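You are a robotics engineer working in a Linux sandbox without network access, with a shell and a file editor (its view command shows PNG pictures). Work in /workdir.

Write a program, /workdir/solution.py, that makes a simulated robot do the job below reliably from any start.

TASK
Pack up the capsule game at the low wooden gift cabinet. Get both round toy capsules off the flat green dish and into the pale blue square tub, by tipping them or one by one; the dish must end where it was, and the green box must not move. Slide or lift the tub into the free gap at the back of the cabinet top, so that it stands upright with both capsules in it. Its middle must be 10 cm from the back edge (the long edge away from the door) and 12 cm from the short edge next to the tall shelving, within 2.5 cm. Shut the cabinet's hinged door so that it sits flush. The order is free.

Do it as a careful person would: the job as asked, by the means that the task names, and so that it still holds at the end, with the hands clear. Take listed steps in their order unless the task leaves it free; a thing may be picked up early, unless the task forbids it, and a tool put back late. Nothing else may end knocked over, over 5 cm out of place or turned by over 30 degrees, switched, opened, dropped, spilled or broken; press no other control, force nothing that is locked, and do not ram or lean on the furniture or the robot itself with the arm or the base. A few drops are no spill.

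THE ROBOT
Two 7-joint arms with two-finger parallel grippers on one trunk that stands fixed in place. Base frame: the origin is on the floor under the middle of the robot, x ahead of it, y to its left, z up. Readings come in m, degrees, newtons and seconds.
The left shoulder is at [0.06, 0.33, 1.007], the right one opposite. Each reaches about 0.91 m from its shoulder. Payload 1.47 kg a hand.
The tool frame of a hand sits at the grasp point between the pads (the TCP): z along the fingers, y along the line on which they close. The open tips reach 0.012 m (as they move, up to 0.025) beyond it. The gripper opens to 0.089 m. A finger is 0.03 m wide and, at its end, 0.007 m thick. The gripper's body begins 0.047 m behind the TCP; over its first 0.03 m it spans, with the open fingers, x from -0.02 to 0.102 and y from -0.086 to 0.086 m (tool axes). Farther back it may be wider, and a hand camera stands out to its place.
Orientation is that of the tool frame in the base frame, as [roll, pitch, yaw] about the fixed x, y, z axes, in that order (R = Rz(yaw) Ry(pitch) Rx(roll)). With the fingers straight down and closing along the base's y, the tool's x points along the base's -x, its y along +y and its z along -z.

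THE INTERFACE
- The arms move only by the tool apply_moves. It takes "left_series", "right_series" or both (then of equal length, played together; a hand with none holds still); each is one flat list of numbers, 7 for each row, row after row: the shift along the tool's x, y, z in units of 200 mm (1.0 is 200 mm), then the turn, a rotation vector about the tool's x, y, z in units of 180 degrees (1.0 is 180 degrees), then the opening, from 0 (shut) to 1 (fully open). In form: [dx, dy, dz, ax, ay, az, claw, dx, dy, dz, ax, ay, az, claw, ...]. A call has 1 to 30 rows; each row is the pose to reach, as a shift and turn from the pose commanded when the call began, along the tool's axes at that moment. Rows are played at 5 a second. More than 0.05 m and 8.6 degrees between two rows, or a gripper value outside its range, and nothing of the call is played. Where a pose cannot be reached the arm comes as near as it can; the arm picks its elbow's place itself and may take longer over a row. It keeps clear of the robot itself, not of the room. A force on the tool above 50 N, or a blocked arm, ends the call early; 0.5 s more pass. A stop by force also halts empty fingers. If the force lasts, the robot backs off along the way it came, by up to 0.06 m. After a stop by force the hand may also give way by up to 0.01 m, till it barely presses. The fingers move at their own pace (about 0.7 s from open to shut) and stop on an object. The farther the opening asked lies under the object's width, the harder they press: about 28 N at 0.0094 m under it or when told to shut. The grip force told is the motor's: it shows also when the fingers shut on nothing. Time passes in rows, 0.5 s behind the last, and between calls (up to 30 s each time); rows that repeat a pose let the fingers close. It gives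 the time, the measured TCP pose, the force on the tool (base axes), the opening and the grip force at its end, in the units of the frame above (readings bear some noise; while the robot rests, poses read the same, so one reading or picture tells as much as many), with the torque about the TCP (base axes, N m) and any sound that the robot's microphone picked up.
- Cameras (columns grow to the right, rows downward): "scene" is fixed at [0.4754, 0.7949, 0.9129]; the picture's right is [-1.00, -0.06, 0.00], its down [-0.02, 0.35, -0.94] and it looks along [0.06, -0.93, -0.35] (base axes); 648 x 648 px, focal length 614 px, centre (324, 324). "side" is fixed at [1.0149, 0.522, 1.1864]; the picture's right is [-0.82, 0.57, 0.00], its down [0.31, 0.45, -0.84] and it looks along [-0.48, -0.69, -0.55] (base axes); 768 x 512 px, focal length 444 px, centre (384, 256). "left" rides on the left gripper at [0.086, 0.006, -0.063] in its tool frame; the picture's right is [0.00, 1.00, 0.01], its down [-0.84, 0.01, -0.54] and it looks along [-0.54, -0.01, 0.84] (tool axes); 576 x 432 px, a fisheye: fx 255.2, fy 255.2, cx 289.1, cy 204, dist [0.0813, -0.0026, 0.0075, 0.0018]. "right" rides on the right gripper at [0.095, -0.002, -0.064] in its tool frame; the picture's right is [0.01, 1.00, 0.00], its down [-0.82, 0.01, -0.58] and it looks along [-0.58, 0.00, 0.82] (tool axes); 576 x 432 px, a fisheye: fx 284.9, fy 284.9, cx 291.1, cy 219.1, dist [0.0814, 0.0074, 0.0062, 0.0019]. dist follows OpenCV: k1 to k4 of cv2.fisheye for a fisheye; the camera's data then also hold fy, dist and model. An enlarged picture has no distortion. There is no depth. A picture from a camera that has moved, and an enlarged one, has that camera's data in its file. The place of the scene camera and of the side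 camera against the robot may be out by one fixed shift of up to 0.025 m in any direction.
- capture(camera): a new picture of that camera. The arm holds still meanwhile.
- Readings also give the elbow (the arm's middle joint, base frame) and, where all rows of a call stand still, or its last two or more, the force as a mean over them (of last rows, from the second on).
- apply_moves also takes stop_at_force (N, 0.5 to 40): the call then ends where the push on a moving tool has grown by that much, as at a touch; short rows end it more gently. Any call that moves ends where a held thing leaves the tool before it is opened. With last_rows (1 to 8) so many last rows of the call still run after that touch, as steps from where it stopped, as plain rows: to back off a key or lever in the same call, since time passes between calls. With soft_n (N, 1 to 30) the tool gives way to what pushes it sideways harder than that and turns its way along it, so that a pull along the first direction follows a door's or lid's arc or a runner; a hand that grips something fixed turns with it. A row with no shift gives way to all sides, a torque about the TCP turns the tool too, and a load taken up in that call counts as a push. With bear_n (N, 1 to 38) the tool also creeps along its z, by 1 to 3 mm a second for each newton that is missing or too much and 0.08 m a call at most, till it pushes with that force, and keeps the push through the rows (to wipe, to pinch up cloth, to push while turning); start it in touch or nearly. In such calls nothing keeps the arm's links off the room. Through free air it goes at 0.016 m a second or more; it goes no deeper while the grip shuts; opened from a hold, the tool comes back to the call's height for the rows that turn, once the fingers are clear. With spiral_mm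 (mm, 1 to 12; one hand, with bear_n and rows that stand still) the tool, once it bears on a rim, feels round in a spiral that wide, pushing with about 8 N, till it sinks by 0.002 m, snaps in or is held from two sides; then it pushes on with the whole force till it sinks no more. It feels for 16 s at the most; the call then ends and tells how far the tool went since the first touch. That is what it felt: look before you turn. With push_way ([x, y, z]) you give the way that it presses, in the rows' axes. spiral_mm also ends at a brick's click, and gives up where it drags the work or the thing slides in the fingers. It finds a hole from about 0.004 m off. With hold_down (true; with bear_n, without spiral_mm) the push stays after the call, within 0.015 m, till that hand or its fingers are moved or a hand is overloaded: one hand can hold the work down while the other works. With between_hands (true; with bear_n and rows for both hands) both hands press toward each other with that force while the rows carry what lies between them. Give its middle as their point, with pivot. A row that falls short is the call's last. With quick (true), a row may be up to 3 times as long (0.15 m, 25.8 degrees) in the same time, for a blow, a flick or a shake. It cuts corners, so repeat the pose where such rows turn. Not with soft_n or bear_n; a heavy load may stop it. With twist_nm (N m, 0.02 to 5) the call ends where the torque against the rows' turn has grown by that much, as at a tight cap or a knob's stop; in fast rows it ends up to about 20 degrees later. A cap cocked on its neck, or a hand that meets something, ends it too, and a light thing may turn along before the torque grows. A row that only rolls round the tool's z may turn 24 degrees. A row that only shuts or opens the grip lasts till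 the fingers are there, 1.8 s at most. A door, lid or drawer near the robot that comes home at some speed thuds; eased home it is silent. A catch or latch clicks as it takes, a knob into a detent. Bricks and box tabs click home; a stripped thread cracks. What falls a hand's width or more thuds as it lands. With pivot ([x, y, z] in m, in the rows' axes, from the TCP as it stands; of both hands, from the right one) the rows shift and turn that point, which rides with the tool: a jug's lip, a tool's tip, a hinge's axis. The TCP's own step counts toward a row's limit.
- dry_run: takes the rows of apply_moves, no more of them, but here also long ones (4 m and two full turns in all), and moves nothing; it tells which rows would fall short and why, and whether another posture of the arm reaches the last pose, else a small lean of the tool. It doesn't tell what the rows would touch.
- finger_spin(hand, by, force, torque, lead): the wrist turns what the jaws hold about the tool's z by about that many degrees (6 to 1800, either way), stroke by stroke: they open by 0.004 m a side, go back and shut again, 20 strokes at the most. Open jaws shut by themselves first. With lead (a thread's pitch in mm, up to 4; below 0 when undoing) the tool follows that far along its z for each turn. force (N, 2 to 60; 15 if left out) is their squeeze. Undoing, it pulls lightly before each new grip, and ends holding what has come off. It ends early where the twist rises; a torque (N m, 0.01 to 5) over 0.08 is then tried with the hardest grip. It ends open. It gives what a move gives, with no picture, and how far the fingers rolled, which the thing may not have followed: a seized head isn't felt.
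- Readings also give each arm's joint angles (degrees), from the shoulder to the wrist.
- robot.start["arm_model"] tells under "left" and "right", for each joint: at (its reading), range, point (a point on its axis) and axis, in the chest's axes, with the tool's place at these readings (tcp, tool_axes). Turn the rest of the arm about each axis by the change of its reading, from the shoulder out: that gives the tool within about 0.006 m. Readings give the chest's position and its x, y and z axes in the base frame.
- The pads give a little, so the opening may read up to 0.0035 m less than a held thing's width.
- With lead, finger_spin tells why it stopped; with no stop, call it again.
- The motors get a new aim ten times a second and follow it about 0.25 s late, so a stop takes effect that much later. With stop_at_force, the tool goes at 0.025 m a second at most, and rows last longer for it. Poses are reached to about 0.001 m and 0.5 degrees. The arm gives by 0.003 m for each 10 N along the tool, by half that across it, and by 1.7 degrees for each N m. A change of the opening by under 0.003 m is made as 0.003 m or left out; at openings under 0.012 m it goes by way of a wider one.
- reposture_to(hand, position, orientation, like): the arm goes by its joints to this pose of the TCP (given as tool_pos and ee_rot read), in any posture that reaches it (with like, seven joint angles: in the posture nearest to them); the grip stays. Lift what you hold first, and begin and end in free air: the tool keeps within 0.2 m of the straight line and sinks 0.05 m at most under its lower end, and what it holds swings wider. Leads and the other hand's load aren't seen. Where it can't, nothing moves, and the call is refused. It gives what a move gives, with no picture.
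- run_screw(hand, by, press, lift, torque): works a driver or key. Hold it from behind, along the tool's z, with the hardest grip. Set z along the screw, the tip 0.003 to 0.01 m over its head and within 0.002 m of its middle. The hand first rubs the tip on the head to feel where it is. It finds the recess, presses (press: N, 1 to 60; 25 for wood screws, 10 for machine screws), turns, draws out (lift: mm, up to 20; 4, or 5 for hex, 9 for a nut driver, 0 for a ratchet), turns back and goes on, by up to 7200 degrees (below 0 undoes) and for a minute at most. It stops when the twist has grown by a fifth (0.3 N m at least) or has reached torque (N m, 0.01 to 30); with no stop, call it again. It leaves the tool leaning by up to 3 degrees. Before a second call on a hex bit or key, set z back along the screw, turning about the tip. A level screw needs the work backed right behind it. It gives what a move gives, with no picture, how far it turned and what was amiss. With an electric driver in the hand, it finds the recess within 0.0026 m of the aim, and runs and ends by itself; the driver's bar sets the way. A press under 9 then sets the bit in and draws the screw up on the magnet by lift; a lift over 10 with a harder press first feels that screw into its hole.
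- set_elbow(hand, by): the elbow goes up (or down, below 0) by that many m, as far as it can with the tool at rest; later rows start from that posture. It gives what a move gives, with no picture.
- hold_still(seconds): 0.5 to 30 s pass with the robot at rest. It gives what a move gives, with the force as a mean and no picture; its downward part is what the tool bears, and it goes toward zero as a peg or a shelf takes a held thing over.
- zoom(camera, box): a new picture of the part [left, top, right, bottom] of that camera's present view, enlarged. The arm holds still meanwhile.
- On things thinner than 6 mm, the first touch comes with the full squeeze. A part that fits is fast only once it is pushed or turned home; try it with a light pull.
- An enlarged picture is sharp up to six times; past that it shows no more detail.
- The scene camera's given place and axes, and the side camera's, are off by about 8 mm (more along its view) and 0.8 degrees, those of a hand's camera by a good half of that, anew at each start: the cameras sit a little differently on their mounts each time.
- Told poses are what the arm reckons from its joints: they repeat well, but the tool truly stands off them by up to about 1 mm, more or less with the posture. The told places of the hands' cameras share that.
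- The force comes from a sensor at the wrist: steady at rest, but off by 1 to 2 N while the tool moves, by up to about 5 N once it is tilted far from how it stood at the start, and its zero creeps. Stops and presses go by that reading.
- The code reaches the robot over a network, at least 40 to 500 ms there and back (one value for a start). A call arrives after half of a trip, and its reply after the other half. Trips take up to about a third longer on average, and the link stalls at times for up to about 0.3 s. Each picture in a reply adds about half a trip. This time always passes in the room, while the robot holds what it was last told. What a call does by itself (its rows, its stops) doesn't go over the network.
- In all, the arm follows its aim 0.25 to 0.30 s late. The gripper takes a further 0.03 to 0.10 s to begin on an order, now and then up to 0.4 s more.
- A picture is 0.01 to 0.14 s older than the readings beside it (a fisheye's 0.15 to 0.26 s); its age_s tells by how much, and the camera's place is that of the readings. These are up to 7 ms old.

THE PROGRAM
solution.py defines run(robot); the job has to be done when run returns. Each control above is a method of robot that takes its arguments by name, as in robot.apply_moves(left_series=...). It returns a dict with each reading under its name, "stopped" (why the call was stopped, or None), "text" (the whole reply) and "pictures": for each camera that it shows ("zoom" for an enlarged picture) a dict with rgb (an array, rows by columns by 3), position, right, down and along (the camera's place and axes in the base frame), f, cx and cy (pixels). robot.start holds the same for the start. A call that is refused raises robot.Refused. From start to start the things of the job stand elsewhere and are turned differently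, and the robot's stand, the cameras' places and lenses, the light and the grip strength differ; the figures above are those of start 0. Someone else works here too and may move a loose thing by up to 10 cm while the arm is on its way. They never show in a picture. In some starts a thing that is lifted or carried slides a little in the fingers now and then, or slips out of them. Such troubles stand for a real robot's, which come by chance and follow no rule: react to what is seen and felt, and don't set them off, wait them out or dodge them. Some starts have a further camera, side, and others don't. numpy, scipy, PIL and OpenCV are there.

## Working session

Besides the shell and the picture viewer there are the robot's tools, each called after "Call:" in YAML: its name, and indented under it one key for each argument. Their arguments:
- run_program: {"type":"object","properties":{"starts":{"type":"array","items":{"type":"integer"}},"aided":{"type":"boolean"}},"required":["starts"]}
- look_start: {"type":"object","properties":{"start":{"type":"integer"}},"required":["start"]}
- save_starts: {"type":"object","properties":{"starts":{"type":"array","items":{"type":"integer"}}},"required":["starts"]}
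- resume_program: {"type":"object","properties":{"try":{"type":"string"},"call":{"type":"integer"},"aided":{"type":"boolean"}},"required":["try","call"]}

Start 0 reads:
t: 0.0
left_tool_pos: [0.5321, -0.0447, 0.9158]
left_ee_rot: [-180.0, 0.0, -179.9]
left_force: [0.0, 0.0, 0.0]
left_torque: [0.0, 0.0, 0.0]
left_gripper_width: 0.0888
left_grasp_force: 0.1
left_joint angles: [26.5, 28.9, 15.3, 87.4, -8.1, 64.8, -136.6]
left_elbow: [0.22, 0.2349, 1.2389]
right_tool_pos: [0.3119, -0.4811, 0.9523]
right_ee_rot: [-180.0, 0.0, 180.0]
right_force: [0.0, 0.0, 0.0]
right_torque: [0.0, 0.0, 0.0]
right_gripper_width: 0.0888
right_grasp_force: 0.1
right_joint angles: [-53.5, -37.1, 19.9, 150.2, 13.0, 65.9, 137.1]
right_elbow: [-0.0069, -0.209, 1.27]
chest position: [-0.0001, 0.0001, 1.007]
chest axes: [[1.0, 0.0004, 0.0], [-0.0004, 1.0, 0.0], [0.0, 0.0, 1.0]]
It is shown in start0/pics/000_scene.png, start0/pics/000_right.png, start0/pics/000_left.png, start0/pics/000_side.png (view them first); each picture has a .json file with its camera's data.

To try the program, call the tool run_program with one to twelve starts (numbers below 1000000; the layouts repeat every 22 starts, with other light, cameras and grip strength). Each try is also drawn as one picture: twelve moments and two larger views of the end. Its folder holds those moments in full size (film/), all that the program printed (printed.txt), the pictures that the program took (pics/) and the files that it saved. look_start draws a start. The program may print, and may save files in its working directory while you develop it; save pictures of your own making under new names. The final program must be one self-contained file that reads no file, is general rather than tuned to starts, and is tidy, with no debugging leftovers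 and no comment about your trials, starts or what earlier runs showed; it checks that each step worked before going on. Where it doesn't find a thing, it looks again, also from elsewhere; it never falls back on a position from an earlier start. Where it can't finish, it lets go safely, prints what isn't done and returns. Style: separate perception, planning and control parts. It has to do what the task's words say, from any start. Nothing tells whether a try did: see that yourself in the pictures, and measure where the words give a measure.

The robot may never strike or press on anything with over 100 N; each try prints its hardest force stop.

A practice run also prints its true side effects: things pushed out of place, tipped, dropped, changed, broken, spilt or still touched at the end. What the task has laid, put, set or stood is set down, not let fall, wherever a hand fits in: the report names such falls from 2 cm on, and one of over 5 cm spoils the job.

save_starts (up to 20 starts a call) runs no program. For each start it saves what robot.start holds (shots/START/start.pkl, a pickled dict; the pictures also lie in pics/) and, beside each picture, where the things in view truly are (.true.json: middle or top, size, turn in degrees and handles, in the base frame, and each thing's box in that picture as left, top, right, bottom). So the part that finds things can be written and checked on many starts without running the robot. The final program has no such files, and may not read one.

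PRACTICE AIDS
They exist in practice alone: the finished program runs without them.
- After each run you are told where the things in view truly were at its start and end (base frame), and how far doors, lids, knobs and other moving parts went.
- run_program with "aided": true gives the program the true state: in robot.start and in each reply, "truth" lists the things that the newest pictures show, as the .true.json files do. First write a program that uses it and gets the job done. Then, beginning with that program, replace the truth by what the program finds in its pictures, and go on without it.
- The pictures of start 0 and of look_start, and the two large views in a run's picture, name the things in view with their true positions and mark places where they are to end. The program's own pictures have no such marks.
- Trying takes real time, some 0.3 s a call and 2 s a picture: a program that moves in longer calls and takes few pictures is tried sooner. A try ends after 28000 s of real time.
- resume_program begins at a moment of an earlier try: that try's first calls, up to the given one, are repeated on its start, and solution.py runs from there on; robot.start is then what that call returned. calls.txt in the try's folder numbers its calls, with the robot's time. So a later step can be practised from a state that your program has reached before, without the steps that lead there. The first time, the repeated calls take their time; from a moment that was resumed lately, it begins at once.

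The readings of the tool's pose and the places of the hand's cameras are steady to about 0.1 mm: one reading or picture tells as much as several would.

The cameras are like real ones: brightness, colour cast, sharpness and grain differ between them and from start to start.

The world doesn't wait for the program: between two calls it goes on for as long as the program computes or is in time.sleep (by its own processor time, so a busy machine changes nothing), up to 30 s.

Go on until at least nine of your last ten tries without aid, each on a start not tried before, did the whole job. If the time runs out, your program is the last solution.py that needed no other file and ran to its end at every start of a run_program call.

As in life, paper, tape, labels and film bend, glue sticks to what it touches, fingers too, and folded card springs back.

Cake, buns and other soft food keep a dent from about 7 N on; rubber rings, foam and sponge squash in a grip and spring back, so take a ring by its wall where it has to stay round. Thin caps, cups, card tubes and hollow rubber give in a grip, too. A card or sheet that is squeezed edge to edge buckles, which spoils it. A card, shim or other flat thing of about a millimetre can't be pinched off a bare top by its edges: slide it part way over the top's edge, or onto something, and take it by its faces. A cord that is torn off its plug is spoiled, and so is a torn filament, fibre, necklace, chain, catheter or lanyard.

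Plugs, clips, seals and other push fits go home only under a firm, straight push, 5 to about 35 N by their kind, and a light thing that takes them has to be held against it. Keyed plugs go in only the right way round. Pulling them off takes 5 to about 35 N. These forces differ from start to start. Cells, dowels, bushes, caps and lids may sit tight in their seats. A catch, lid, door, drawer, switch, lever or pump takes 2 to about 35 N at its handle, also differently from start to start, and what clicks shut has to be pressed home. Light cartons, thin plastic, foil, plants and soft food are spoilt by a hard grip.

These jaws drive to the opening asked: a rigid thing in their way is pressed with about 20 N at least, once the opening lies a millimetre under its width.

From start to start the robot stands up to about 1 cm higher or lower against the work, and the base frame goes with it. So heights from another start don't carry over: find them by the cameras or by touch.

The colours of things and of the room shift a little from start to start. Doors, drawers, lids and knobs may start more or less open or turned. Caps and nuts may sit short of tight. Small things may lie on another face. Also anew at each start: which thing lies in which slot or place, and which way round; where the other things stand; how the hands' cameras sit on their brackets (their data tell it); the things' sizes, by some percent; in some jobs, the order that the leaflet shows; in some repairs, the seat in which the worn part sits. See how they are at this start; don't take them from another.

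```bash
cd /workdir; ls -laR . | head -50; for f in start0/pics/*.json; do echo $f; cat $f; echo; done; nproc; free -g; python3 -c "import cv2, scipy, numpy; print(cv2.__version__, scipy.__version__, numpy.__version__)"; pip list 2>/dev/null
```

```text
.:
total 16
drwxr-xr-x  4 agent agent 4096 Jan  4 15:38 .
drwxr-xr-x 22 root  root  4096 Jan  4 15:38 ..
drwxr-xr-x  2 agent agent 4096 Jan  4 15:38 pics
drwxr-xr-x  3 agent agent 4096 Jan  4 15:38 start0

./pics:
total 8
drwxr-xr-x 2 agent agent 4096 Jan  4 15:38 .
drwxr-xr-x 4 agent agent 4096 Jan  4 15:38 ..

./start0:
total 12
drwxr-xr-x 3 agent agent 4096 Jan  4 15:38 .
drwxr-xr-x 4 agent agent 4096 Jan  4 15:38 ..
drwxr-xr-x 2 agent agent 4096 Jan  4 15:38 pics

./start0/pics:
total 1784
drwxr-xr-x 2 agent agent   4096 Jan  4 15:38 .
drwxr-xr-x 3 agent agent   4096 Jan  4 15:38 ..
-rw-r--r-- 1 agent agent    276 Jan  1  1970 000_left.json
-rw-r--r-- 1 agent agent 339483 Jan  1  1970 000_left.png
-rw-r--r-- 1 agent agent    274 Jan  1  1970 000_right.json
-rw-r--r-- 1 agent agent 372492 Jan  1  1970 000_right.png
-rw-r--r-- 1 agent agent    198 Jan  1  1970 000_scene.json
-rw-r--r-- 1 agent agent 528213 Jan  1  1970 000_scene.png
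-rw-r--r-- 1 agent agent    196 Jan  1  1970 000_side.json
-rw-r--r-- 1 agent agent 557210 Jan  1  1970 000_side.png
start0/pics/000_left.json
{"position": [0.4464, -0.0386, 0.9797], "right": [-0.0004, 0.9999, -0.012], "down": [0.8407, 0.0068, 0.5416], "along": [0.5416, -0.0099, -0.8406], "f": 255.2, "cx": 289.1, "cy": 204.0, "fy": 255.2, "dist": [0.0813, -0.0026, 0.0075, 0.0018], "model": "fisheye", "age_s": 0.162}
start0/pics/000_right.json
{"position": [0.2177, -0.4843, 1.0173], "right": [-0.0111, 0.9999, -0.003], "down": [0.8175, 0.0109, 0.5758], "along": [0.5758, 0.0039, -0.8176], "f": 284.9, "cx": 291.1, "cy": 219.1, "fy": 284.9, "dist": [0.0814, 0.0074, 0.0062, 0.0019], "model": "fisheye", "age_s": 0.187}
start0/pics/000_scene.json
{"position": [0.4754, 0.7949, 0.9129], "right": [-0.9982, -0.0599, 0.0], "down": [-0.0212, 0.3531, -0.9354], "along": [0.056, -0.9337, -0.3537], "f": 614.0, "cx": 324.0, "cy": 324.0, "age_s": 0.067}
start0/pics/000_side.json
{"position": [1.0149, 0.522, 1.1864], "right": [-0.8188, 0.5741, 0.0], "down": [0.3145, 0.4485, -0.8366], "along": [-0.4803, -0.685, -0.5478], "f": 443.8, "cx": 384.0, "cy": 256.0, "age_s": 0.067}
2
               total        used        free      shared  buff/cache   available
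Mem:               3           0           3           0           0           3
Swap:              0           0           0
4.12.0 1.16.1 2.3.5
```

View /workdir/start0/pics/000_scene.png

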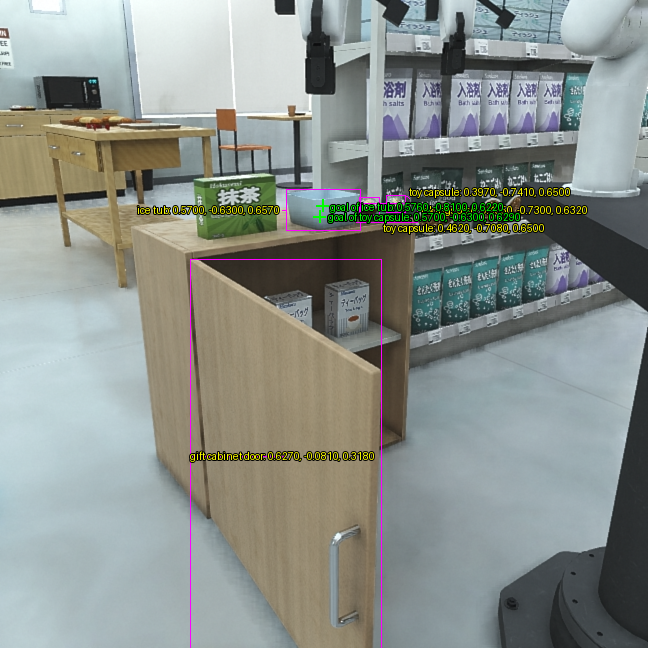

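View /workdir/start0/pics/000_right.png

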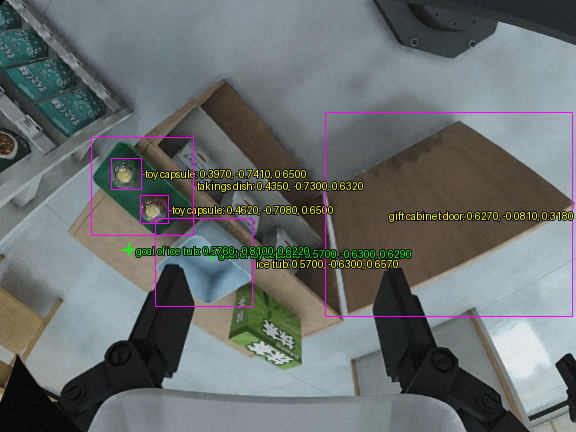

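View /workdir/start0/pics/000_left.png

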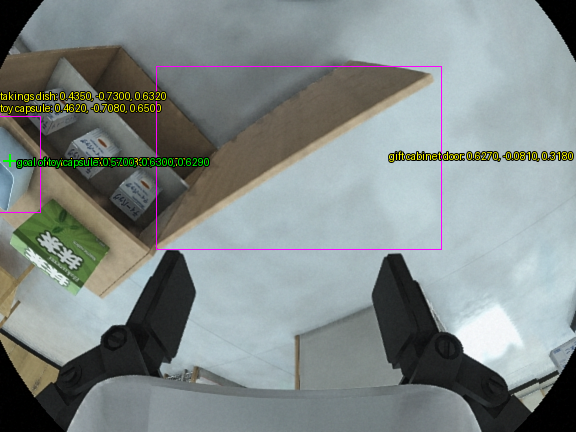

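View /workdir/start0/pics/000_side.png

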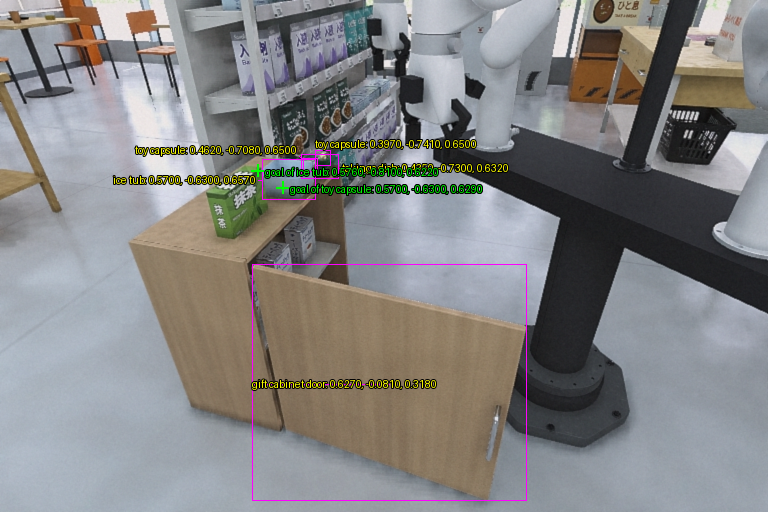

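Call:
save_starts:
  starts: [0,1,2,3,4,5,6,7,8,9,10,11,12,13,14,15,16,17,18,19]

```text
shots/0: start.pkl, pics/000_scene.true.json, pics/000_right.true.json, pics/000_left.true.json, pics/000_side.true.json
shots/1: start.pkl, pics/000_scene.true.json, pics/000_right.true.json, pics/000_left.true.json, pics/000_side.true.json
shots/2: start.pkl, pics/000_scene.true.json, pics/000_right.true.json, pics/000_left.true.json, pics/000_side.true.json
shots/3: start.pkl, pics/000_scene.true.json, pics/000_right.true.json, pics/000_left.true.json, pics/000_side.true.json
shots/4: start.pkl, pics/000_scene.true.json, pics/000_right.true.json, pics/000_left.true.json, pics/000_side.true.json
shots/5: start.pkl, pics/000_scene.true.json, pics/000_right.true.json, pics/000_left.true.json, pics/000_side.true.json
start 6: the simulator could not run this start; take another
shots/7: start.pkl, pics/000_scene.true.json, pics/000_right.true.json, pics/000_left.true.json, pics/000_side.true.json
shots/8: start.pkl, pics/000_scene.true.json, pics/000_right.true.json, pics/000_left.true.json, pics/000_side.true.json
shots/9: start.pkl, pics/000_scene.true.json, pics/000_right.true.json, pics/000_left.true.json, pics/000_side.true.json
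shots/10: start.pkl, pics/000_scene.true.json, pics/000_right.true.json, pics/000_left.true.json, pics/000_side.true.json
shots/11: start.pkl, pics/000_scene.true.json, pics/000_right.true.json, pics/000_left.true.json, pics/000_side.true.json
shots/12: start.pkl, pics/000_scene.true.json, pics/000_right.true.json, pics/000_left.true.json, pics/000_side.true.json
shots/13: start.pkl, pics/000_scene.true.json, pics/000_right.true.json, pics/000_left.true.json, pics/000_side.true.json
shots/14: start.pkl, pics/000_scene.true.json, pics/000_right.true.json, pics/000_left.true.json, pics/000_side.true.json
shots/15: start.pkl, pics/000_scene.true.json, pics/000_right.true.json, pics/000_left.true.json, pics/000_side.true.json
shots/16: start.pkl, pics/000_scene.true.json, pics/000_right.true.json, pics/000_left.true.json, pics/000_side.true.json
shots/17: start.pkl, pics/000_scene.true.json, pics/000_right.true.json, pics/000_left.true.json, pics/000_side.true.json
shots/18: start.pkl, pics/000_scene.true.json, pics/000_right.true.json, pics/000_left.true.json, pics/000_side.true.json
shots/19: start.pkl, pics/000_scene.true.json, pics/000_right.true.json, pics/000_left.true.json, pics/000_side.true.json
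```

```bash
cd /workdir; ls -R shots/0 shots/1; cat shots/0/pics/000_right.true.json; echo; cat shots/0/pics/000_scene.true.json; echo; python3 -c "
import pickle
d=pickle.load(open('shots/0/start.pkl','rb'))
for k,v in d.items():
    if k=='pictures':
        for c,p in v.items(): print(c,{a:(b if a!='rgb' else b.shape) for a,b in p.items()})
    else: print(k,repr(v))
"
```

```text
shots/0:
pics
start.pkl

shots/0/pics:
000_left.json
000_left.png
000_left.true.json
000_right.json
000_right.png
000_right.true.json
000_scene.json
000_scene.png
000_scene.true.json
000_side.json
000_side.png
000_side.true.json

shots/1:
pics
start.pkl

shots/1/pics:
000_left.json
000_left.png
000_left.true.json
000_right.json
000_right.png
000_right.true.json
000_scene.json
000_scene.png
000_scene.true.json
000_side.json
000_side.png
000_side.true.json
{"time_s": 0.0, "things": [{"name": "toy capsule", "centre": [0.397, -0.741, 0.65], "size": [0.048, 0.048, 0.047], "yaw": -112.0, "tilt": 0, "foot_top_z": [0.626, 0.673], "box": [111, 158, 141, 189]}, {"name": "ice tub", "centre": [0.57, -0.63, 0.657], "size": [0.13, 0.13, 0.07], "yaw": -50.0, "tilt": 0, "foot_top_z": [0.622, 0.692], "box": [155, 218, 252, 306]}, {"name": "toy capsule", "centre": [0.462, -0.708, 0.65], "size": [0.048, 0.048, 0.047], "yaw": 128.0, "tilt": 0, "foot_top_z": [0.626, 0.673], "box": [140, 195, 168, 223]}, {"name": "gift cabinet top", "top": [0.68, -0.651, 0.622], "size": [0.56, 0.28], "yaw": -142.0}, {"name": "gift cabinet door", "centre": [0.627, -0.081, 0.318], "handles": [[0.505, 0.173, 0.317]], "moves": "turns", "axis": [0.0, 0.0, -1.0], "pivot": [0.804, -0.325, 0.022], "now": 93.9, "shut_open": [0.0, 105.0], "box": [325, 112, 572, 316]}, {"name": "takings dish", "centre": [0.435, -0.73, 0.632], "size": [0.16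, 0.11, 0.02], "yaw": -142.0, "tilt": 0, "foot_top_z": [0.622, 0.642], "box": [91, 137, 193, 235]}]}
{"time_s": 0.0, "things": [{"name": "toy capsule", "centre": [0.397, -0.741, 0.65], "size": [0.048, 0.048, 0.047], "yaw": -112.0, "tilt": 0, "foot_top_z": [0.626, 0.673], "box": [386, 195, 405, 212]}, {"name": "ice tub", "centre": [0.57, -0.63, 0.657], "size": [0.13, 0.13, 0.07], "yaw": -50.0, "tilt": 0, "foot_top_z": [0.622, 0.692], "box": [286, 189, 360, 230]}, {"name": "toy capsule", "centre": [0.462, -0.708, 0.65], "size": [0.048, 0.048, 0.047], "yaw": 128.0, "tilt": 0, "foot_top_z": [0.626, 0.673], "box": [359, 197, 379, 215]}, {"name": "gift cabinet top", "top": [0.68, -0.651, 0.622], "size": [0.56, 0.28], "yaw": -142.0}, {"name": "gift cabinet door", "centre": [0.627, -0.081, 0.318], "handles": [[0.505, 0.173, 0.317]], "moves": "turns", "axis": [0.0, 0.0, -1.0], "pivot": [0.804, -0.325, 0.022], "now": 93.9, "shut_open": [0.0, 105.0], "box": [190, 259, 381, 648]}, {"name": "takings dish", "centre": [0.435, -0.73, 0.632], "size": [0.16, 0.11, 0.02], "yaw": -142.0, "tilt": 0, "foot_top_z": [0.622, 0.642], "box": [356, 203, 417, 222]}]}
stopped None
text 't: 0.0\nleft_tool_pos: [0.5321, -0.0447, 0.9158]\nleft_ee_rot: [-180.0, 0.0, -179.9]\nleft_force: [0.0, 0.0, 0.0]\nleft_torque: [0.0, 0.0, 0.0]\nleft_gripper_width: 0.0888\nleft_grasp_force: 0.1\nleft_joint angles: [26.5, 28.9, 15.3, 87.4, -8.1, 64.8, -136.6]\nleft_elbow: [0.22, 0.2349, 1.2389]\nright_tool_pos: [0.3119, -0.4811, 0.9523]\nright_ee_rot: [-180.0, 0.0, 180.0]\nright_force: [0.0, 0.0, 0.0]\nright_torque: [0.0, 0.0, 0.0]\nright_gripper_width: 0.0888\nright_grasp_force: 0.1\nright_joint angles: [-53.5, -37.1, 19.9, 150.2, 13.0, 65.9, 137.1]\nright_elbow: [-0.0069, -0.209, 1.27]\nchest position: [-0.0001, 0.0001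, 1.007]\nchest axes: [[1.0, 0.0004, 0.0], [-0.0004, 1.0, 0.0], [0.0, 0.0, 1.0]]'
t 0.0
left_tool_pos [0.5321, -0.0447, 0.9158]
left_ee_rot [-180.0, 0.0, -179.9]
left_force [0.0, 0.0, 0.0]
left_torque [0.0, 0.0, 0.0]
left_gripper_width 0.0888
left_grasp_force 0.1
left_joint angles [26.5, 28.9, 15.3, 87.4, -8.1, 64.8, -136.6]
left_elbow [0.22, 0.2349, 1.2389]
right_tool_pos [0.3119, -0.4811, 0.9523]
right_ee_rot [-180.0, 0.0, 180.0]
right_force [0.0, 0.0, 0.0]
right_torque [0.0, 0.0, 0.0]
right_gripper_width 0.0888
right_grasp_force 0.1
right_joint angles [-53.5, -37.1, 19.9, 150.2, 13.0, 65.9, 137.1]
right_elbow [-0.0069, -0.209, 1.27]
chest position [-0.0001, 0.0001, 1.007]
chest axes [[1.0, 0.0004, 0.0], [-0.0004, 1.0, 0.0], [0.0, 0.0, 1.0]]
scene {'position': array([0.4754, 0.7949, 0.9129]), 'right': array([-0.9982, -0.0599,  0.    ]), 'down': array([-0.0212,  0.3531, -0.9354]), 'along': array([ 0.056 , -0.9337, -0.3537]), 'f': 614.0, 'cx': 324.0, 'cy': 324.0, 'age_s': 0.067, 'rgb': (648, 648, 3)}
right {'position': array([ 0.2177, -0.4843,  1.0173]), 'right': array([-0.0111,  0.9999, -0.003 ]), 'down': array([0.8175, 0.0109, 0.5758]), 'along': array([ 0.5758,  0.0039, -0.8176]), 'f': 284.9, 'cx': 291.1, 'cy': 219.1, 'fy': 284.9, 'dist': array([0.0814, 0.0074, 0.0062, 0.0019]), 'model': 'fisheye', 'age_s': 0.187, 'rgb': (432, 576, 3)}
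left {'position': array([ 0.4464, -0.0386,  0.9797]), 'right': array([-4.000e-04,  9.999e-01, -1.200e-02]), 'down': array([0.8407, 0.0068, 0.5416]), 'along': array([ 0.5416, -0.0099, -0.8406]), 'f': 255.2, 'cx': 289.1, 'cy': 204.0, 'fy': 255.2, 'dist': array([ 0.0813, -0.0026,  0.0075,  0.0018]), 'model': 'fisheye', 'age_s': 0.162, 'rgb': (432, 576, 3)}
side {'position': array([1.0149, 0.522 , 1.1864]), 'right': array([-0.8188,  0.5741,  0.    ]), 'down': array([ 0.3145,  0.4485, -0.8366]), 'along': array([-0.4803, -0.685 , -0.5478]), 'f': 443.8, 'cx': 384.0, 'cy': 256.0, 'age_s': 0.067, 'rgb': (512, 768, 3)}
arm_model {'left': {'at': [26.46, 28.93, 15.29, 87.36, -8.09, 64.81, -136.58], 'range': [[-175.0, 175.0], [-116.0, 118.0], [-175.0, 175.0], [-3.0, 181.0], [-175.0, 175.0], [-95.0, 178.0], [-175.0, 175.0]], 'point': [[0.06, 0.33, 0.0], [0.06, 0.33, 0.0], [0.1869, 0.2669, 0.2564], [0.2204, 0.2347, 0.232], [0.4769, 0.0073, 0.1556], [0.4769, 0.0073, 0.1556], [0.5321, -0.0449, 0.0586]], 'axis': [[0.0, 0.0, -1.0], [0.4456, 0.8952, 0.0], [-0.433, 0.2155, -0.8752], [0.6364, 0.7607, -0.1275], [-0.6576, 0.6216, 0.4257], [0.6868, 0.7268, -0.0003], [0.0003, 0.0001, 1.0]], 'slides': [False, False, False, False, False, False, False], 'tcp': [0.532, -0.0449, -0.0912], 'tool_axes': [[-1.0, -0.0008, 0.0003], [-0.0008, 1.0, -0.0001], [-0.0003, -0.0001, -1.0]]}, 'right': {'at': [-53.52, -37.15, 19.85, 150.2, 12.99, 65.87, 137.13], 'range': [[-175.0, 175.0], [-116.0, 118.0], [-175.0, 175.0], [-3.0, 181.0], [-175.0, 175.0], [-95.0, 178.0], [-175.0, 175.0]], 'point': [[0.06, -0.33, 0.0], [0.06, -0.33, 0.0], [-0.0452, -0.1877, 0.2335], [-0.0075, -0.2088, 0.2634], [0.2561, -0.4296, 0.1921], [0.2561, -0.4296, 0.1921], [0.3118, -0.4813, 0.095]], 'axis': [[0.0, 0.0, 1.0], [0.8041, 0.5945, 0.0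], [-0.359, 0.4856, 0.7971], [0.5954, 0.7768, -0.2051], [0.6688, -0.6206, -0.4093], [0.6802, 0.733, 0.0001], [-0.0003, 0.0004, -1.0]], 'slides': [False, False, False, False, False, False, False], 'tcp': [0.3117, -0.4812, -0.0548], 'tool_axes': [[-1.0, -0.0002, 0.0003], [-0.0002, 1.0, 0.0004], [-0.0003, 0.0004, -1.0]]}}
```

Call:
save_starts:
  starts: [20,21,22,23,24,25,26,27,28,29,30,31,32,33,34,35,36,37,38,39]

```text
shots/20: start.pkl, pics/000_scene.true.json, pics/000_right.true.json, pics/000_left.true.json, pics/000_side.true.json
shots/21: start.pkl, pics/000_scene.true.json, pics/000_right.true.json, pics/000_left.true.json, pics/000_side.true.json
shots/22: start.pkl, pics/000_scene.true.json, pics/000_right.true.json, pics/000_left.true.json, pics/000_side.true.json
shots/23: start.pkl, pics/000_scene.true.json, pics/000_right.true.json, pics/000_left.true.json, pics/000_side.true.json
shots/24: start.pkl, pics/000_scene.true.json, pics/000_right.true.json, pics/000_left.true.json, pics/000_side.true.json
shots/25: start.pkl, pics/000_scene.true.json, pics/000_right.true.json, pics/000_left.true.json, pics/000_side.true.json
shots/26: start.pkl, pics/000_scene.true.json, pics/000_right.true.json, pics/000_left.true.json, pics/000_side.true.json
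shots/27: start.pkl, pics/000_scene.true.json, pics/000_right.true.json, pics/000_left.true.json, pics/000_side.true.json
start 28: the simulator could not run this start; take another
shots/29: start.pkl, pics/000_scene.true.json, pics/000_right.true.json, pics/000_left.true.json, pics/000_side.true.json
shots/30: start.pkl, pics/000_scene.true.json, pics/000_right.true.json, pics/000_left.true.json, pics/000_side.true.json
shots/31: start.pkl, pics/000_scene.true.json, pics/000_right.true.json, pics/000_left.true.json, pics/000_side.true.json
shots/32: start.pkl, pics/000_scene.true.json, pics/000_right.true.json, pics/000_left.true.json, pics/000_side.true.json
shots/33: start.pkl, pics/000_scene.true.json, pics/000_right.true.json, pics/000_left.true.json, pics/000_side.true.json
shots/34: start.pkl, pics/000_scene.true.json, pics/000_right.true.json, pics/000_left.true.json, pics/000_side.true.json
shots/35: start.pkl, pics/000_scene.true.json, pics/000_right.true.json, pics/000_left.true.json, pics/000_side.true.json
shots/36: start.pkl, pics/000_scene.true.json, pics/000_right.true.json, pics/000_left.true.json, pics/000_side.true.json
shots/37: start.pkl, pics/000_scene.true.json, pics/000_right.true.json, pics/000_left.true.json, pics/000_side.true.json
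shots/38: start.pkl, pics/000_scene.true.json, pics/000_right.true.json, pics/000_left.true.json, pics/000_side.true.json
shots/39: start.pkl, pics/000_scene.true.json, pics/000_right.true.json, pics/000_left.true.json, pics/000_side.true.json
```

```bash
cd /workdir; mkdir -p dev; cat > dev/common.py <<'E'
import pickle, json, glob, os, numpy as np
def load(s):
    d=pickle.load(open(f'/workdir/shots/{s}/start.pkl','rb'))
    T={}
    caps=[]
    for f in glob.glob(f'/workdir/shots/{s}/pics/*.true.json'):
        for t in json.load(open(f))['things']:
            if t['name']=='toy capsule':
                if not any(c['centre']==t['centre'] for c in caps): caps.append(t)
            else: T[t['name']]=t
    T['caps']=caps
    return d,T
def starts(): return sorted(int(x) for x in os.listdir('/workdir/shots') if os.path.exists(f'/workdir/shots/{x}/start.pkl'))
E
cat > dev/summ.py <<'E'
from common import *
for s in starts():
    d,T=load(s)
    print('==',s,list(d['pictures']), 'L',d['left_tool_pos'],d['left_ee_rot'],'R',d['right_tool_pos'],d['right_ee_rot'])
    top=T.get('gift cabinet top'); 
    a=np.radians(top['yaw']); R=np.array([[np.cos(a),-np.sin(a)],[np.sin(a),np.cos(a)]])
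    loc=lambda p: np.round(R.T@(np.array(p[:2])-top['top'][:2]),3)
    print('  top',top['top'],top['size'],top['yaw'])
    for k,t in T.items():
        if k=='gift cabinet top': continue
        if k=='caps':
            print('  caps',[(c['centre'],list(map(float,loc(c['centre']))),c['size'][0]) for c in t])
        elif 'door' in k: print('  door',t['pivot'],loc(t['pivot']),t['now'],t['handles'],t['axis'],t['shut_open'])
        else: print('  ',k,t['centre'],loc(t['centre']),t['size'],t['yaw']-top['yaw'])
E
cd dev; python3 summ.py | head -140
```

```text
== 0 ['scene', 'right', 'left', 'side'] L [0.5321, -0.0447, 0.9158] [-180.0, 0.0, -179.9] R [0.3119, -0.4811, 0.9523] [-180.0, 0.0, 180.0]
  top [0.68, -0.651, 0.622] [0.56, 0.28] -142.0
   ice tub [0.57, -0.63, 0.657] [ 0.074 -0.084] [0.13, 0.13, 0.07] 92.0
  door [0.804, -0.325, 0.022] [-0.298 -0.181] 93.9 [[0.505, 0.173, 0.317]] [0.0, 0.0, -1.0] [0.0, 105.0]
   takings dish [0.435, -0.73, 0.632] [ 0.242 -0.089] [0.16, 0.11, 0.02] 0.0
  caps [([0.397, -0.741, 0.65], [0.278, -0.103], 0.048), ([0.462, -0.708, 0.65], [0.207, -0.089], 0.048)]
== 1 ['scene', 'right', 'left', 'side'] L [0.5315, -0.0521, 0.9027] [-180.0, 0.0, 180.0] R [0.3696, -0.4181, 0.9076] [-179.9, 0.0, 179.9]
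  top [0.821, -0.454, 0.618] [0.56, 0.28] -134.0
   ice tub [0.806, -0.392, 0.652] [-0.034 -0.054] [0.13, 0.13, 0.07] 267.0
  door [0.901, -0.114, 0.018] [-0.3   -0.179] 92.5 [[0.527, 0.331, 0.312]] [0.0, 0.0, -1.0] [0.0, 105.0]
   takings dish [0.653, -0.499, 0.627] [ 0.149 -0.09 ] [0.16, 0.11, 0.02] 0.0
  caps [([0.642, -0.541, 0.645], [0.187, -0.068], 0.048), ([0.677, -0.473, 0.645], [0.114, -0.09], 0.048)]
== 2 ['scene', 'right', 'left', 'side'] L [0.5161, -0.014, 0.9704] [-180.0, 0.0, 180.0] R [0.2489, -0.6838, 0.9415] [-179.9, 0.0, -180.0]
  top [0.793, -0.354, 0.624] [0.56, 0.28] -137.0
   ice tub [0.793, -0.285, 0.659] [-0.047 -0.05 ] [0.13, 0.13, 0.07] 79.0
  door [0.889, -0.018, 0.024] [-0.299 -0.18 ] 100.0 [[0.6, 0.486, 0.319]] [0.0, 0.0, -1.0] [0.0, 105.0]
   bath salts pouch [0.324, -1.115, 0.874] [0.862 0.237] [0.14, 0.06, 0.22] 0.0
   tissues box [0.528, -0.967, 1.144] [0.612 0.268] [0.235, 0.115, 0.06] 1.0
  caps [([0.603, -0.409, 0.651], [0.176, -0.089], 0.048), ([0.654, -0.361, 0.651], [0.106, -0.09], 0.048)]
== 3 ['scene', 'right', 'left', 'side'] L [0.53, 0.0642, 0.916] [-179.9, 0.0, -180.0] R [0.4566, -0.3711, 0.9642] [180.0, 0.2, -180.0]
  top [0.822, -0.293, 0.616] [0.56, 0.28] -131.0
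   ice tub [0.737, -0.284, 0.651] [ 0.049 -0.07 ] [0.13, 0.13, 0.07] 270.0
  door [0.886, 0.05, 0.016] [-0.301 -0.177] 95.0 [[0.511, 0.494, 0.311]] [0.0, 0.0, -1.0] [0.0, 105.0]
   takings dish [0.596, -0.414, 0.626] [ 0.24  -0.091] [0.16, 0.11, 0.02] 0.0
  caps [([0.582, -0.45, 0.643], [0.276, -0.078], 0.048), ([0.627, -0.391, 0.643], [0.202, -0.083], 0.048)]
== 4 ['scene', 'right', 'left', 'side'] L [0.4613, -0.0288, 0.9103] [180.0, -0.1, 179.9] R [0.4253, -0.4791, 1.0052] [-179.9, 0.0, 180.0]
  top [0.803, -0.387, 0.624] [0.56, 0.28] -131.0
   ice tub [0.722, -0.355, 0.659] [ 0.029 -0.082] [0.13, 0.13, 0.07] 194.0
  door [0.868, -0.044, 0.024] [-0.302 -0.176] 100.0 [[0.534, 0.432, 0.32]] [0.0, 0.0, -1.0] [0.0, 105.0]
   takings dish [0.597, -0.484, 0.634] [ 0.208 -0.092] [0.16, 0.11, 0.02] 0.0
  caps [([0.574, -0.51, 0.652], [0.243, -0.092], 0.048), ([0.636, -0.449, 0.652], [0.156, -0.085], 0.048)]
== 5 ['scene', 'right', 'left', 'side'] L [0.533, 0.0345, 0.9315] [180.0, 0.0, 180.0] R [0.4223, -0.2886, 0.9478] [-180.0, 0.2, 179.9]
  top [0.846, -0.265, 0.622] [0.56, 0.28] -130.0
   ice tub [0.743, -0.236, 0.657] [ 0.044 -0.098] [0.13, 0.13, 0.07] 19.0
  door [0.901, 0.08, 0.022] [-0.3  -0.18] 93.5 [[0.504, 0.503, 0.317]] [0.0, 0.0, -1.0] [0.0, 105.0]
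   takings dish [0.636, -0.377, 0.632] [ 0.221 -0.089] [0.16, 0.11, 0.02] 0.0
  caps [([0.613, -0.404, 0.649], [0.256, -0.089], 0.048), ([0.651, -0.341, 0.649], [0.184, -0.101], 0.048)]
== 7 ['scene', 'right', 'left', 'side'] L [0.4627, 0.014, 0.9597] [179.9, 0.0, 179.9] R [0.446, -0.46, 0.9869] [-180.0, -0.1, 179.9]
  top [0.809, -0.375, 0.613] [0.56, 0.28] -135.0
   ice tub [0.709, -0.343, 0.648] [ 0.048 -0.093] [0.13, 0.13, 0.07] 184.0
  door [0.895, -0.037, 0.013] [-0.3   -0.178] 92.1 [[0.526, 0.412, 0.308]] [0.0, 0.0, -1.0] [0.0, 105.0]
   takings dish [0.594, -0.463, 0.623] [ 0.214 -0.09 ] [0.16, 0.11, 0.02] 0.0
  caps [([0.558, -0.502, 0.64], [0.267, -0.088], 0.048), ([0.619, -0.438, 0.64], [0.179, -0.09], 0.048)]
== 8 ['scene', 'right', 'left', 'side'] L [0.5717, -0.0044, 0.9482] [-180.0, 0.0, 179.9] R [0.3813, -0.3095, 0.9767] [180.0, 0.0, -180.0]
  top [0.802, -0.305, 0.629] [0.56, 0.28] -134.0
   ice tub [0.728, -0.281, 0.664] [ 0.034 -0.07 ] [0.13, 0.13, 0.07] 270.0
  door [0.881, 0.034, 0.029] [-0.299 -0.179] 97.0 [[0.542, 0.506, 0.324]] [0.0, 0.0, -1.0] [0.0, 105.0]
   takings dish [0.583, -0.404, 0.639] [ 0.223 -0.089] [0.16, 0.11, 0.02] 0.0
   matcha wafers box [0.864, -0.154, 0.689] [-0.152 -0.06 ] [0.17, 0.05, 0.12] 1.0
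  caps [([0.575, -0.446, 0.656], [0.259, -0.065], 0.048), ([0.607, -0.379, 0.656], [0.189, -0.089], 0.048)]
== 9 ['scene', 'right', 'left', 'side'] L [0.5316, 0.0481, 0.9328] [-180.0, 0.0, -180.0] R [0.3924, -0.4465, 0.945] [179.8, 0.1, 180.0]
  top [0.836, -0.398, 0.625] [0.56, 0.28] -131.0
   ice tub [0.823, -0.314, 0.66] [-0.055 -0.065] [0.13, 0.13, 0.07] 9.0
  door [0.896, -0.054, 0.025] [-0.299 -0.18 ] 89.2 [[0.474, 0.345, 0.32]] [0.0, 0.0, -1.0] [0.0, 105.0]
   takings dish [0.676, -0.446, 0.635] [ 0.141 -0.089] [0.16, 0.11, 0.02] 0.0
  caps [([0.653, -0.472, 0.653], [0.176, -0.09], 0.048), ([0.701, -0.412, 0.653], [0.099, -0.093], 0.048)]
== 10 ['scene', 'right', 'left', 'side'] L [0.4935, 0.0485, 0.9729] [-180.0, 0.0, 179.9] R [0.445, -0.4329, 1.0044] [180.0, 0.0, 179.9]
  top [0.799, -0.301, 0.614] [0.56, 0.28] -132.0
   ice tub [0.721, -0.282, 0.649] [ 0.038 -0.071] [0.13, 0.13, 0.07] 270.0
  door [0.869, 0.041, 0.014] [-0.301 -0.177] 89.7 [[0.462, 0.455, 0.309]] [0.0, 0.0, -1.0] [0.0, 105.0]
   takings dish [0.579, -0.409, 0.624] [ 0.227 -0.091] [0.16, 0.11, 0.02] 0.0
  caps [([0.562, -0.454, 0.641], [0.272, -0.074], 0.048), ([0.602, -0.383, 0.641], [0.193, -0.092], 0.048)]
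== 11 ['scene', 'right', 'left', 'side'] L [0.5322, 0.1531, 0.9406] [-180.0, 0.1, 179.9] R [0.302, -0.2492, 0.9403] [180.0, 0.0, 180.0]
  top [0.816, -0.253, 0.629] [0.56, 0.28] -130.0
   ice tub [0.757, -0.173, 0.664] [-0.023 -0.097] [0.13, 0.13, 0.07] 259.0
  door [0.874, 0.091, 0.029] [-0.301 -0.177] 100.0 [[0.531, 0.56, 0.324]] [0.0, 0.0, -1.0] [0.0, 105.0]
  caps [([0.628, -0.335, 0.656], [0.184, -0.091], 0.048), ([0.673, -0.282, 0.656], [0.114, -0.091], 0.048)]
== 12 ['scene', 'right', 'left', 'side'] L [0.5325, 0.0193, 0.9919] [-179.9, 0.0, -179.9] R [0.457, -0.4528, 0.973] [180.0, 0.0, -179.9]
  top [0.832, -0.294, 0.625] [0.56, 0.28] -130.0
   ice tub [0.764, -0.267, 0.66] [ 0.023 -0.069] [0.13, 0.13, 0.07] 270.0
  door [0.888, 0.05, 0.025] [-0.3   -0.178] 89.8 [[0.466, 0.449, 0.32]] [0.0, 0.0, -1.0] [0.0, 105.0]
   takings dish [0.626, -0.4, 0.635] [ 0.214 -0.09 ] [0.16, 0.11, 0.02] 0.0
  caps [([0.604, -0.427, 0.652], [0.248, -0.089], 0.048), ([0.649, -0.373, 0.652], [0.178, -0.089], 0.048)]
== 13 ['scene', 'right', 'left', 'side'] L [0.4592, -0.0597, 0.9618] [180.0, 0.1, 179.8] R [0.4352, -0.4703, 1.0063] [180.0, 0.0, -180.0]
  top [0.754, -0.556, 0.62] [0.56, 0.28] -139.0
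   ice tub [0.661, -0.531, 0.655] [ 0.054 -0.08 ] [0.13, 0.13, 0.07] -12.0
  door [0.864, -0.225, 0.02] [-0.3   -0.178] 100.0 [[0.597, 0.292, 0.315]] [0.0, 0.0, -1.0] [0.0, 105.0]
   takings dish [0.525, -0.634, 0.63] [ 0.224 -0.091] [0.16, 0.11, 0.02] 0.0
  caps [([0.499, -0.657, 0.648], [0.259, -0.091], 0.048), ([0.552, -0.611, 0.648], [0.189, -0.091], 0.048)]
== 14 ['scene', 'right', 'left', 'side'] L [0.4607, 0.0451, 0.9857] [-180.0, 0.0, -180.0] R [0.4579, -0.3274, 0.9612] [-180.0, 0.0, 179.9]
  top [0.811, -0.329, 0.622] [0.56, 0.28] -134.0
   ice tub [0.789, -0.251, 0.657] [-0.041 -0.07 ] [0.13, 0.13, 0.07] 270.0
  door [0.888, 0.011, 0.022] [-0.298 -0.181] 100.0 [[0.572, 0.498, 0.317]] [0.0, 0.0, -1.0] [0.0, 105.0]
   takings dish [0.644, -0.375, 0.632] [ 0.149 -0.088] [0.16, 0.11, 0.02] 0.0
  caps [([0.627, -0.418, 0.649], [0.192, -0.071], 0.048), ([0.668, -0.349, 0.649], [0.114, -0.089], 0.048)]
== 15 ['scene', 'right', 'left', 'side'] L [0.4628, -0.0092, 1.0083] [-180.0, 0.0, -180.0] R [0.4462, -0.4479, 0.9616] [-179.9, 0.2, -179.9]
  top [0.866, -0.356, 0.619] [0.56, 0.28] -128.0
   ice tub [0.798, -0.334, 0.654] [ 0.025 -0.067] [0.13, 0.13, 0.07] 263.0
  door [0.911, -0.01, 0.019] [-0.3   -0.178] 89.7 [[0.475, 0.374, 0.314]] [0.0, 0.0, -1.0] [0.0, 105.0]
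   takings dish [0.654, -0.481, 0.629] [ 0.229 -0.09 ] [0.16, 0.11, 0.02] 0.0
  caps [([0.617, -0.505, 0.646], [0.271, -0.104], 0.048), ([0.686, -0.461, 0.646], [0.194, -0.077], 0.048)]
== 16 ['scene', 'right', 'left', 'side'] L [0.5109, 0.1159, 0.9187] [180.0, 0.0, -179.9] R [0.4489, -0.4236, 0.9871] [-180.0, 0.0, -179.9]
  top [0.841, -0.295, 0.615] [0.56, 0.28] -130.0
   ice tub [0.815, -0.217, 0.65] [-0.043 -0.07 ] [0.13, 0.13, 0.07] 270.0
  door [0.898, 0.049, 0.015] [-0.3   -0.177] 94.7 [[0.512, 0.483, 0.31]] [0.0, 0.0, -1.0] [0.0, 105.0]
   takings dish [0.678, -0.35, 0.625] [ 0.147 -0.09 ] [0.16, 0.11, 0.02] 0.0
  caps [([0.637, -0.372, 0.642], [0.19, -0.107], 0.048), ([0.705, -0.315, 0.642], [0.103, -0.091], 0.048)]
== 17 ['scene', 'right', 'left', 'side'] L [0.5086, -0.0297, 0.9353] [-180.0, 0.0, -180.0] R [0.3435, -0.3908, 0.9991] [180.0, 0.0, 180.0]
  top [0.801, -0.367, 0.611] [0.56, 0.28] -132.0
   ice tub [0.765, -0.325, 0.646] [-0.007 -0.055] [0.13, 0.13, 0.07] 92.0
  door [0.871, -0.026, 0.011] [-0.3   -0.176] 89.6 [[0.464, 0.388, 0.306]] [0.0, 0.0, -1.0] [0.0, 105.0]
  caps [([0.608, -0.447, 0.638], [0.189, -0.09], 0.048), ([0.655, -0.395, 0.638], [0.119, -0.09], 0.048)]
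== 18 ['scene', 'right', 'left', 'side'] L [0.4623, -0.0272, 0.9808] [-179.9, 0.1, 180.0] R [0.3628, -0.5557, 1.0137] [-180.0, 0.0, 179.9]
  top [0.735, -0.513, 0.624] [0.56, 0.28] -137.0
   ice tub [0.628, -0.478, 0.659] [ 0.054 -0.099] [0.13, 0.13, 0.07] 193.0
  door [0.832, -0.178, 0.024] [-0.299 -0.179] 100.0 [[0.544, 0.327, 0.319]] [0.0, 0.0, -1.0] [0.0, 105.0]
   takings dish [0.502, -0.608, 0.634] [ 0.235 -0.089] [0.16, 0.11, 0.02] 0.0
  caps [([0.477, -0.632, 0.651], [0.27, -0.089], 0.048), ([0.528, -0.584, 0.651], [0.2, -0.089], 0.048)]
== 19 ['scene', 'right', 'left', 'side'] L [0.4623, -0.024, 0.94] [-180.0, 0.0, -180.0] R [0.1869, -0.7099, 0.9481] [180.0, 0.0, -179.9]
  top [0.737, -0.481, 0.629] [0.56, 0.28] -137.0
   ice tub [0.638, -0.425, 0.664] [ 0.034 -0.108] [0.13, 0.13, 0.07] 187.0
  door [0.832, -0.146, 0.029] [-0.298 -0.18 ] 88.5 [[0.449, 0.291, 0.324]] [0.0, 0.0, -1.0] [0.0, 105.0]
  caps [([0.463, -0.589, 0.656], [0.274, -0.108], 0.048), ([0.535, -0.548, 0.656], [0.193, -0.089], 0.048)]
== 20 ['scene', 'right', 'left', 'side'] L [0.4609, -0.0422, 0.9878] [-180.0, 0.0, 179.9] R [0.3707, -0.4767, 0.9936] [-180.0, -0.1, 180.0]
  top [0.788, -0.41, 0.627] [0.56, 0.28] -135.0
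   ice tub [0.767, -0.332, 0.662] [-0.04 -0.07] [0.13, 0.13, 0.07] 270.0
  door [0.876, -0.073, 0.027] [-0.301 -0.176] 97.7 [[0.556, 0.412, 0.322]] [0.0, 0.0, -1.0] [0.0, 105.0]
   takings dish [0.618, -0.452, 0.637] [ 0.15  -0.091] [0.16, 0.11, 0.02] 0.0
  caps [([0.593, -0.476, 0.654], [0.185, -0.091], 0.048), ([0.668, -0.434, 0.654], [0.102, -0.068], 0.048)]
== 21 ['scene', 'right', 'left', 'side'] L [0.4628, -0.0057, 0.9978] [-180.0, 0.0, 180.0] R [0.4368, -0.469, 0.9998] [180.0, 0.0, -180.0]
  top [0.788, -0.447, 0.629] [0.56, 0.28] -135.0
   ice tub [0.71, -0.426, 0.664] [ 0.04 -0.07] [0.13, 0.13, 0.07] 270.0
  door [0.874, -0.109, 0.029] [-0.3   -0.178] 102.5 [[0.592, 0.399, 0.324]] [0.0, 0.0, -1.0] [0.0, 105.0]
   takings dish [0.562, -0.546, 0.639] [ 0.23 -0.09] [0.16, 0.11, 0.02] 0.0
  caps [([0.537, -0.571, 0.656], [0.265, -0.09], 0.048), ([0.587, -0.522, 0.656], [0.195, -0.089], 0.048)]
== 22 ['scene', 'right', 'left', 'side'] L [0.4574, -0.0702, 0.974] [180.0, 0.0, -179.9] R [0.069, -0.7307, 1.0138] [-179.9, 0.0, -179.9]
  top [0.68, -0.651, 0.622] [0.56, 0.28] -142.0
   ice tub [0.57, -0.63, 0.657] [ 0.074 -0.084] [0.13, 0.13, 0.07] 92.0
  door [0.804, -0.325, 0.022] [-0.298 -0.181] 93.9 [[0.505, 0.173, 0.317]] [0.0, 0.0, -1.0] [0.0, 105.0]
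  caps [([0.397, -0.741, 0.65], [0.278, -0.103], 0.048), ([0.462, -0.708, 0.65], [0.207, -0.089], 0.048)]
== 23 ['scene', 'right', 'left', 'side'] L [0.4916, -0.0642, 0.9476] [180.0, -0.1, 179.9] R [0.3982, -0.4319, 0.9071] [180.0, 0.1, -179.9]
  top [0.821, -0.454, 0.618] [0.56, 0.28] -134.0
   ice tub [0.806, -0.392, 0.652] [-0.034 -0.054] [0.13, 0.13, 0.07] 267.0
  door [0.901, -0.114, 0.018] [-0.3   -0.179] 92.5 [[0.527, 0.331, 0.312]] [0.0, 0.0, -1.0] [0.0, 105.0]
   takings dish [0.653, -0.499, 0.627] [ 0.149 -0.09 ] [0.16, 0.11, 0.02] 0.0
  caps [([0.642, -0.541, 0.645], [0.187, -0.068], 0.048), ([0.677, -0.473, 0.645], [0.114, -0.09], 0.048)]
== 24 ['scene', 'right', 'left', 'side'] L [0.4975, 0.0599, 0.9439] [-180.0, -0.1, -179.8] R [0.5054, -0.3787, 0.9351] [-179.9, 0.0, -180.0]
  top [0.793, -0.353, 0.624] [0.56, 0.28] -137.0
   ice tub [0.793, -0.285, 0.659] [-0.046 -0.05 ] [0.13, 0.13, 0.07] 79.0
  door [0.889, -0.018, 0.024] [-0.299 -0.18 ] 100.0 [[0.6, 0.486, 0.319]] [0.0, 0.0, -1.0] [0.0, 105.0]
```

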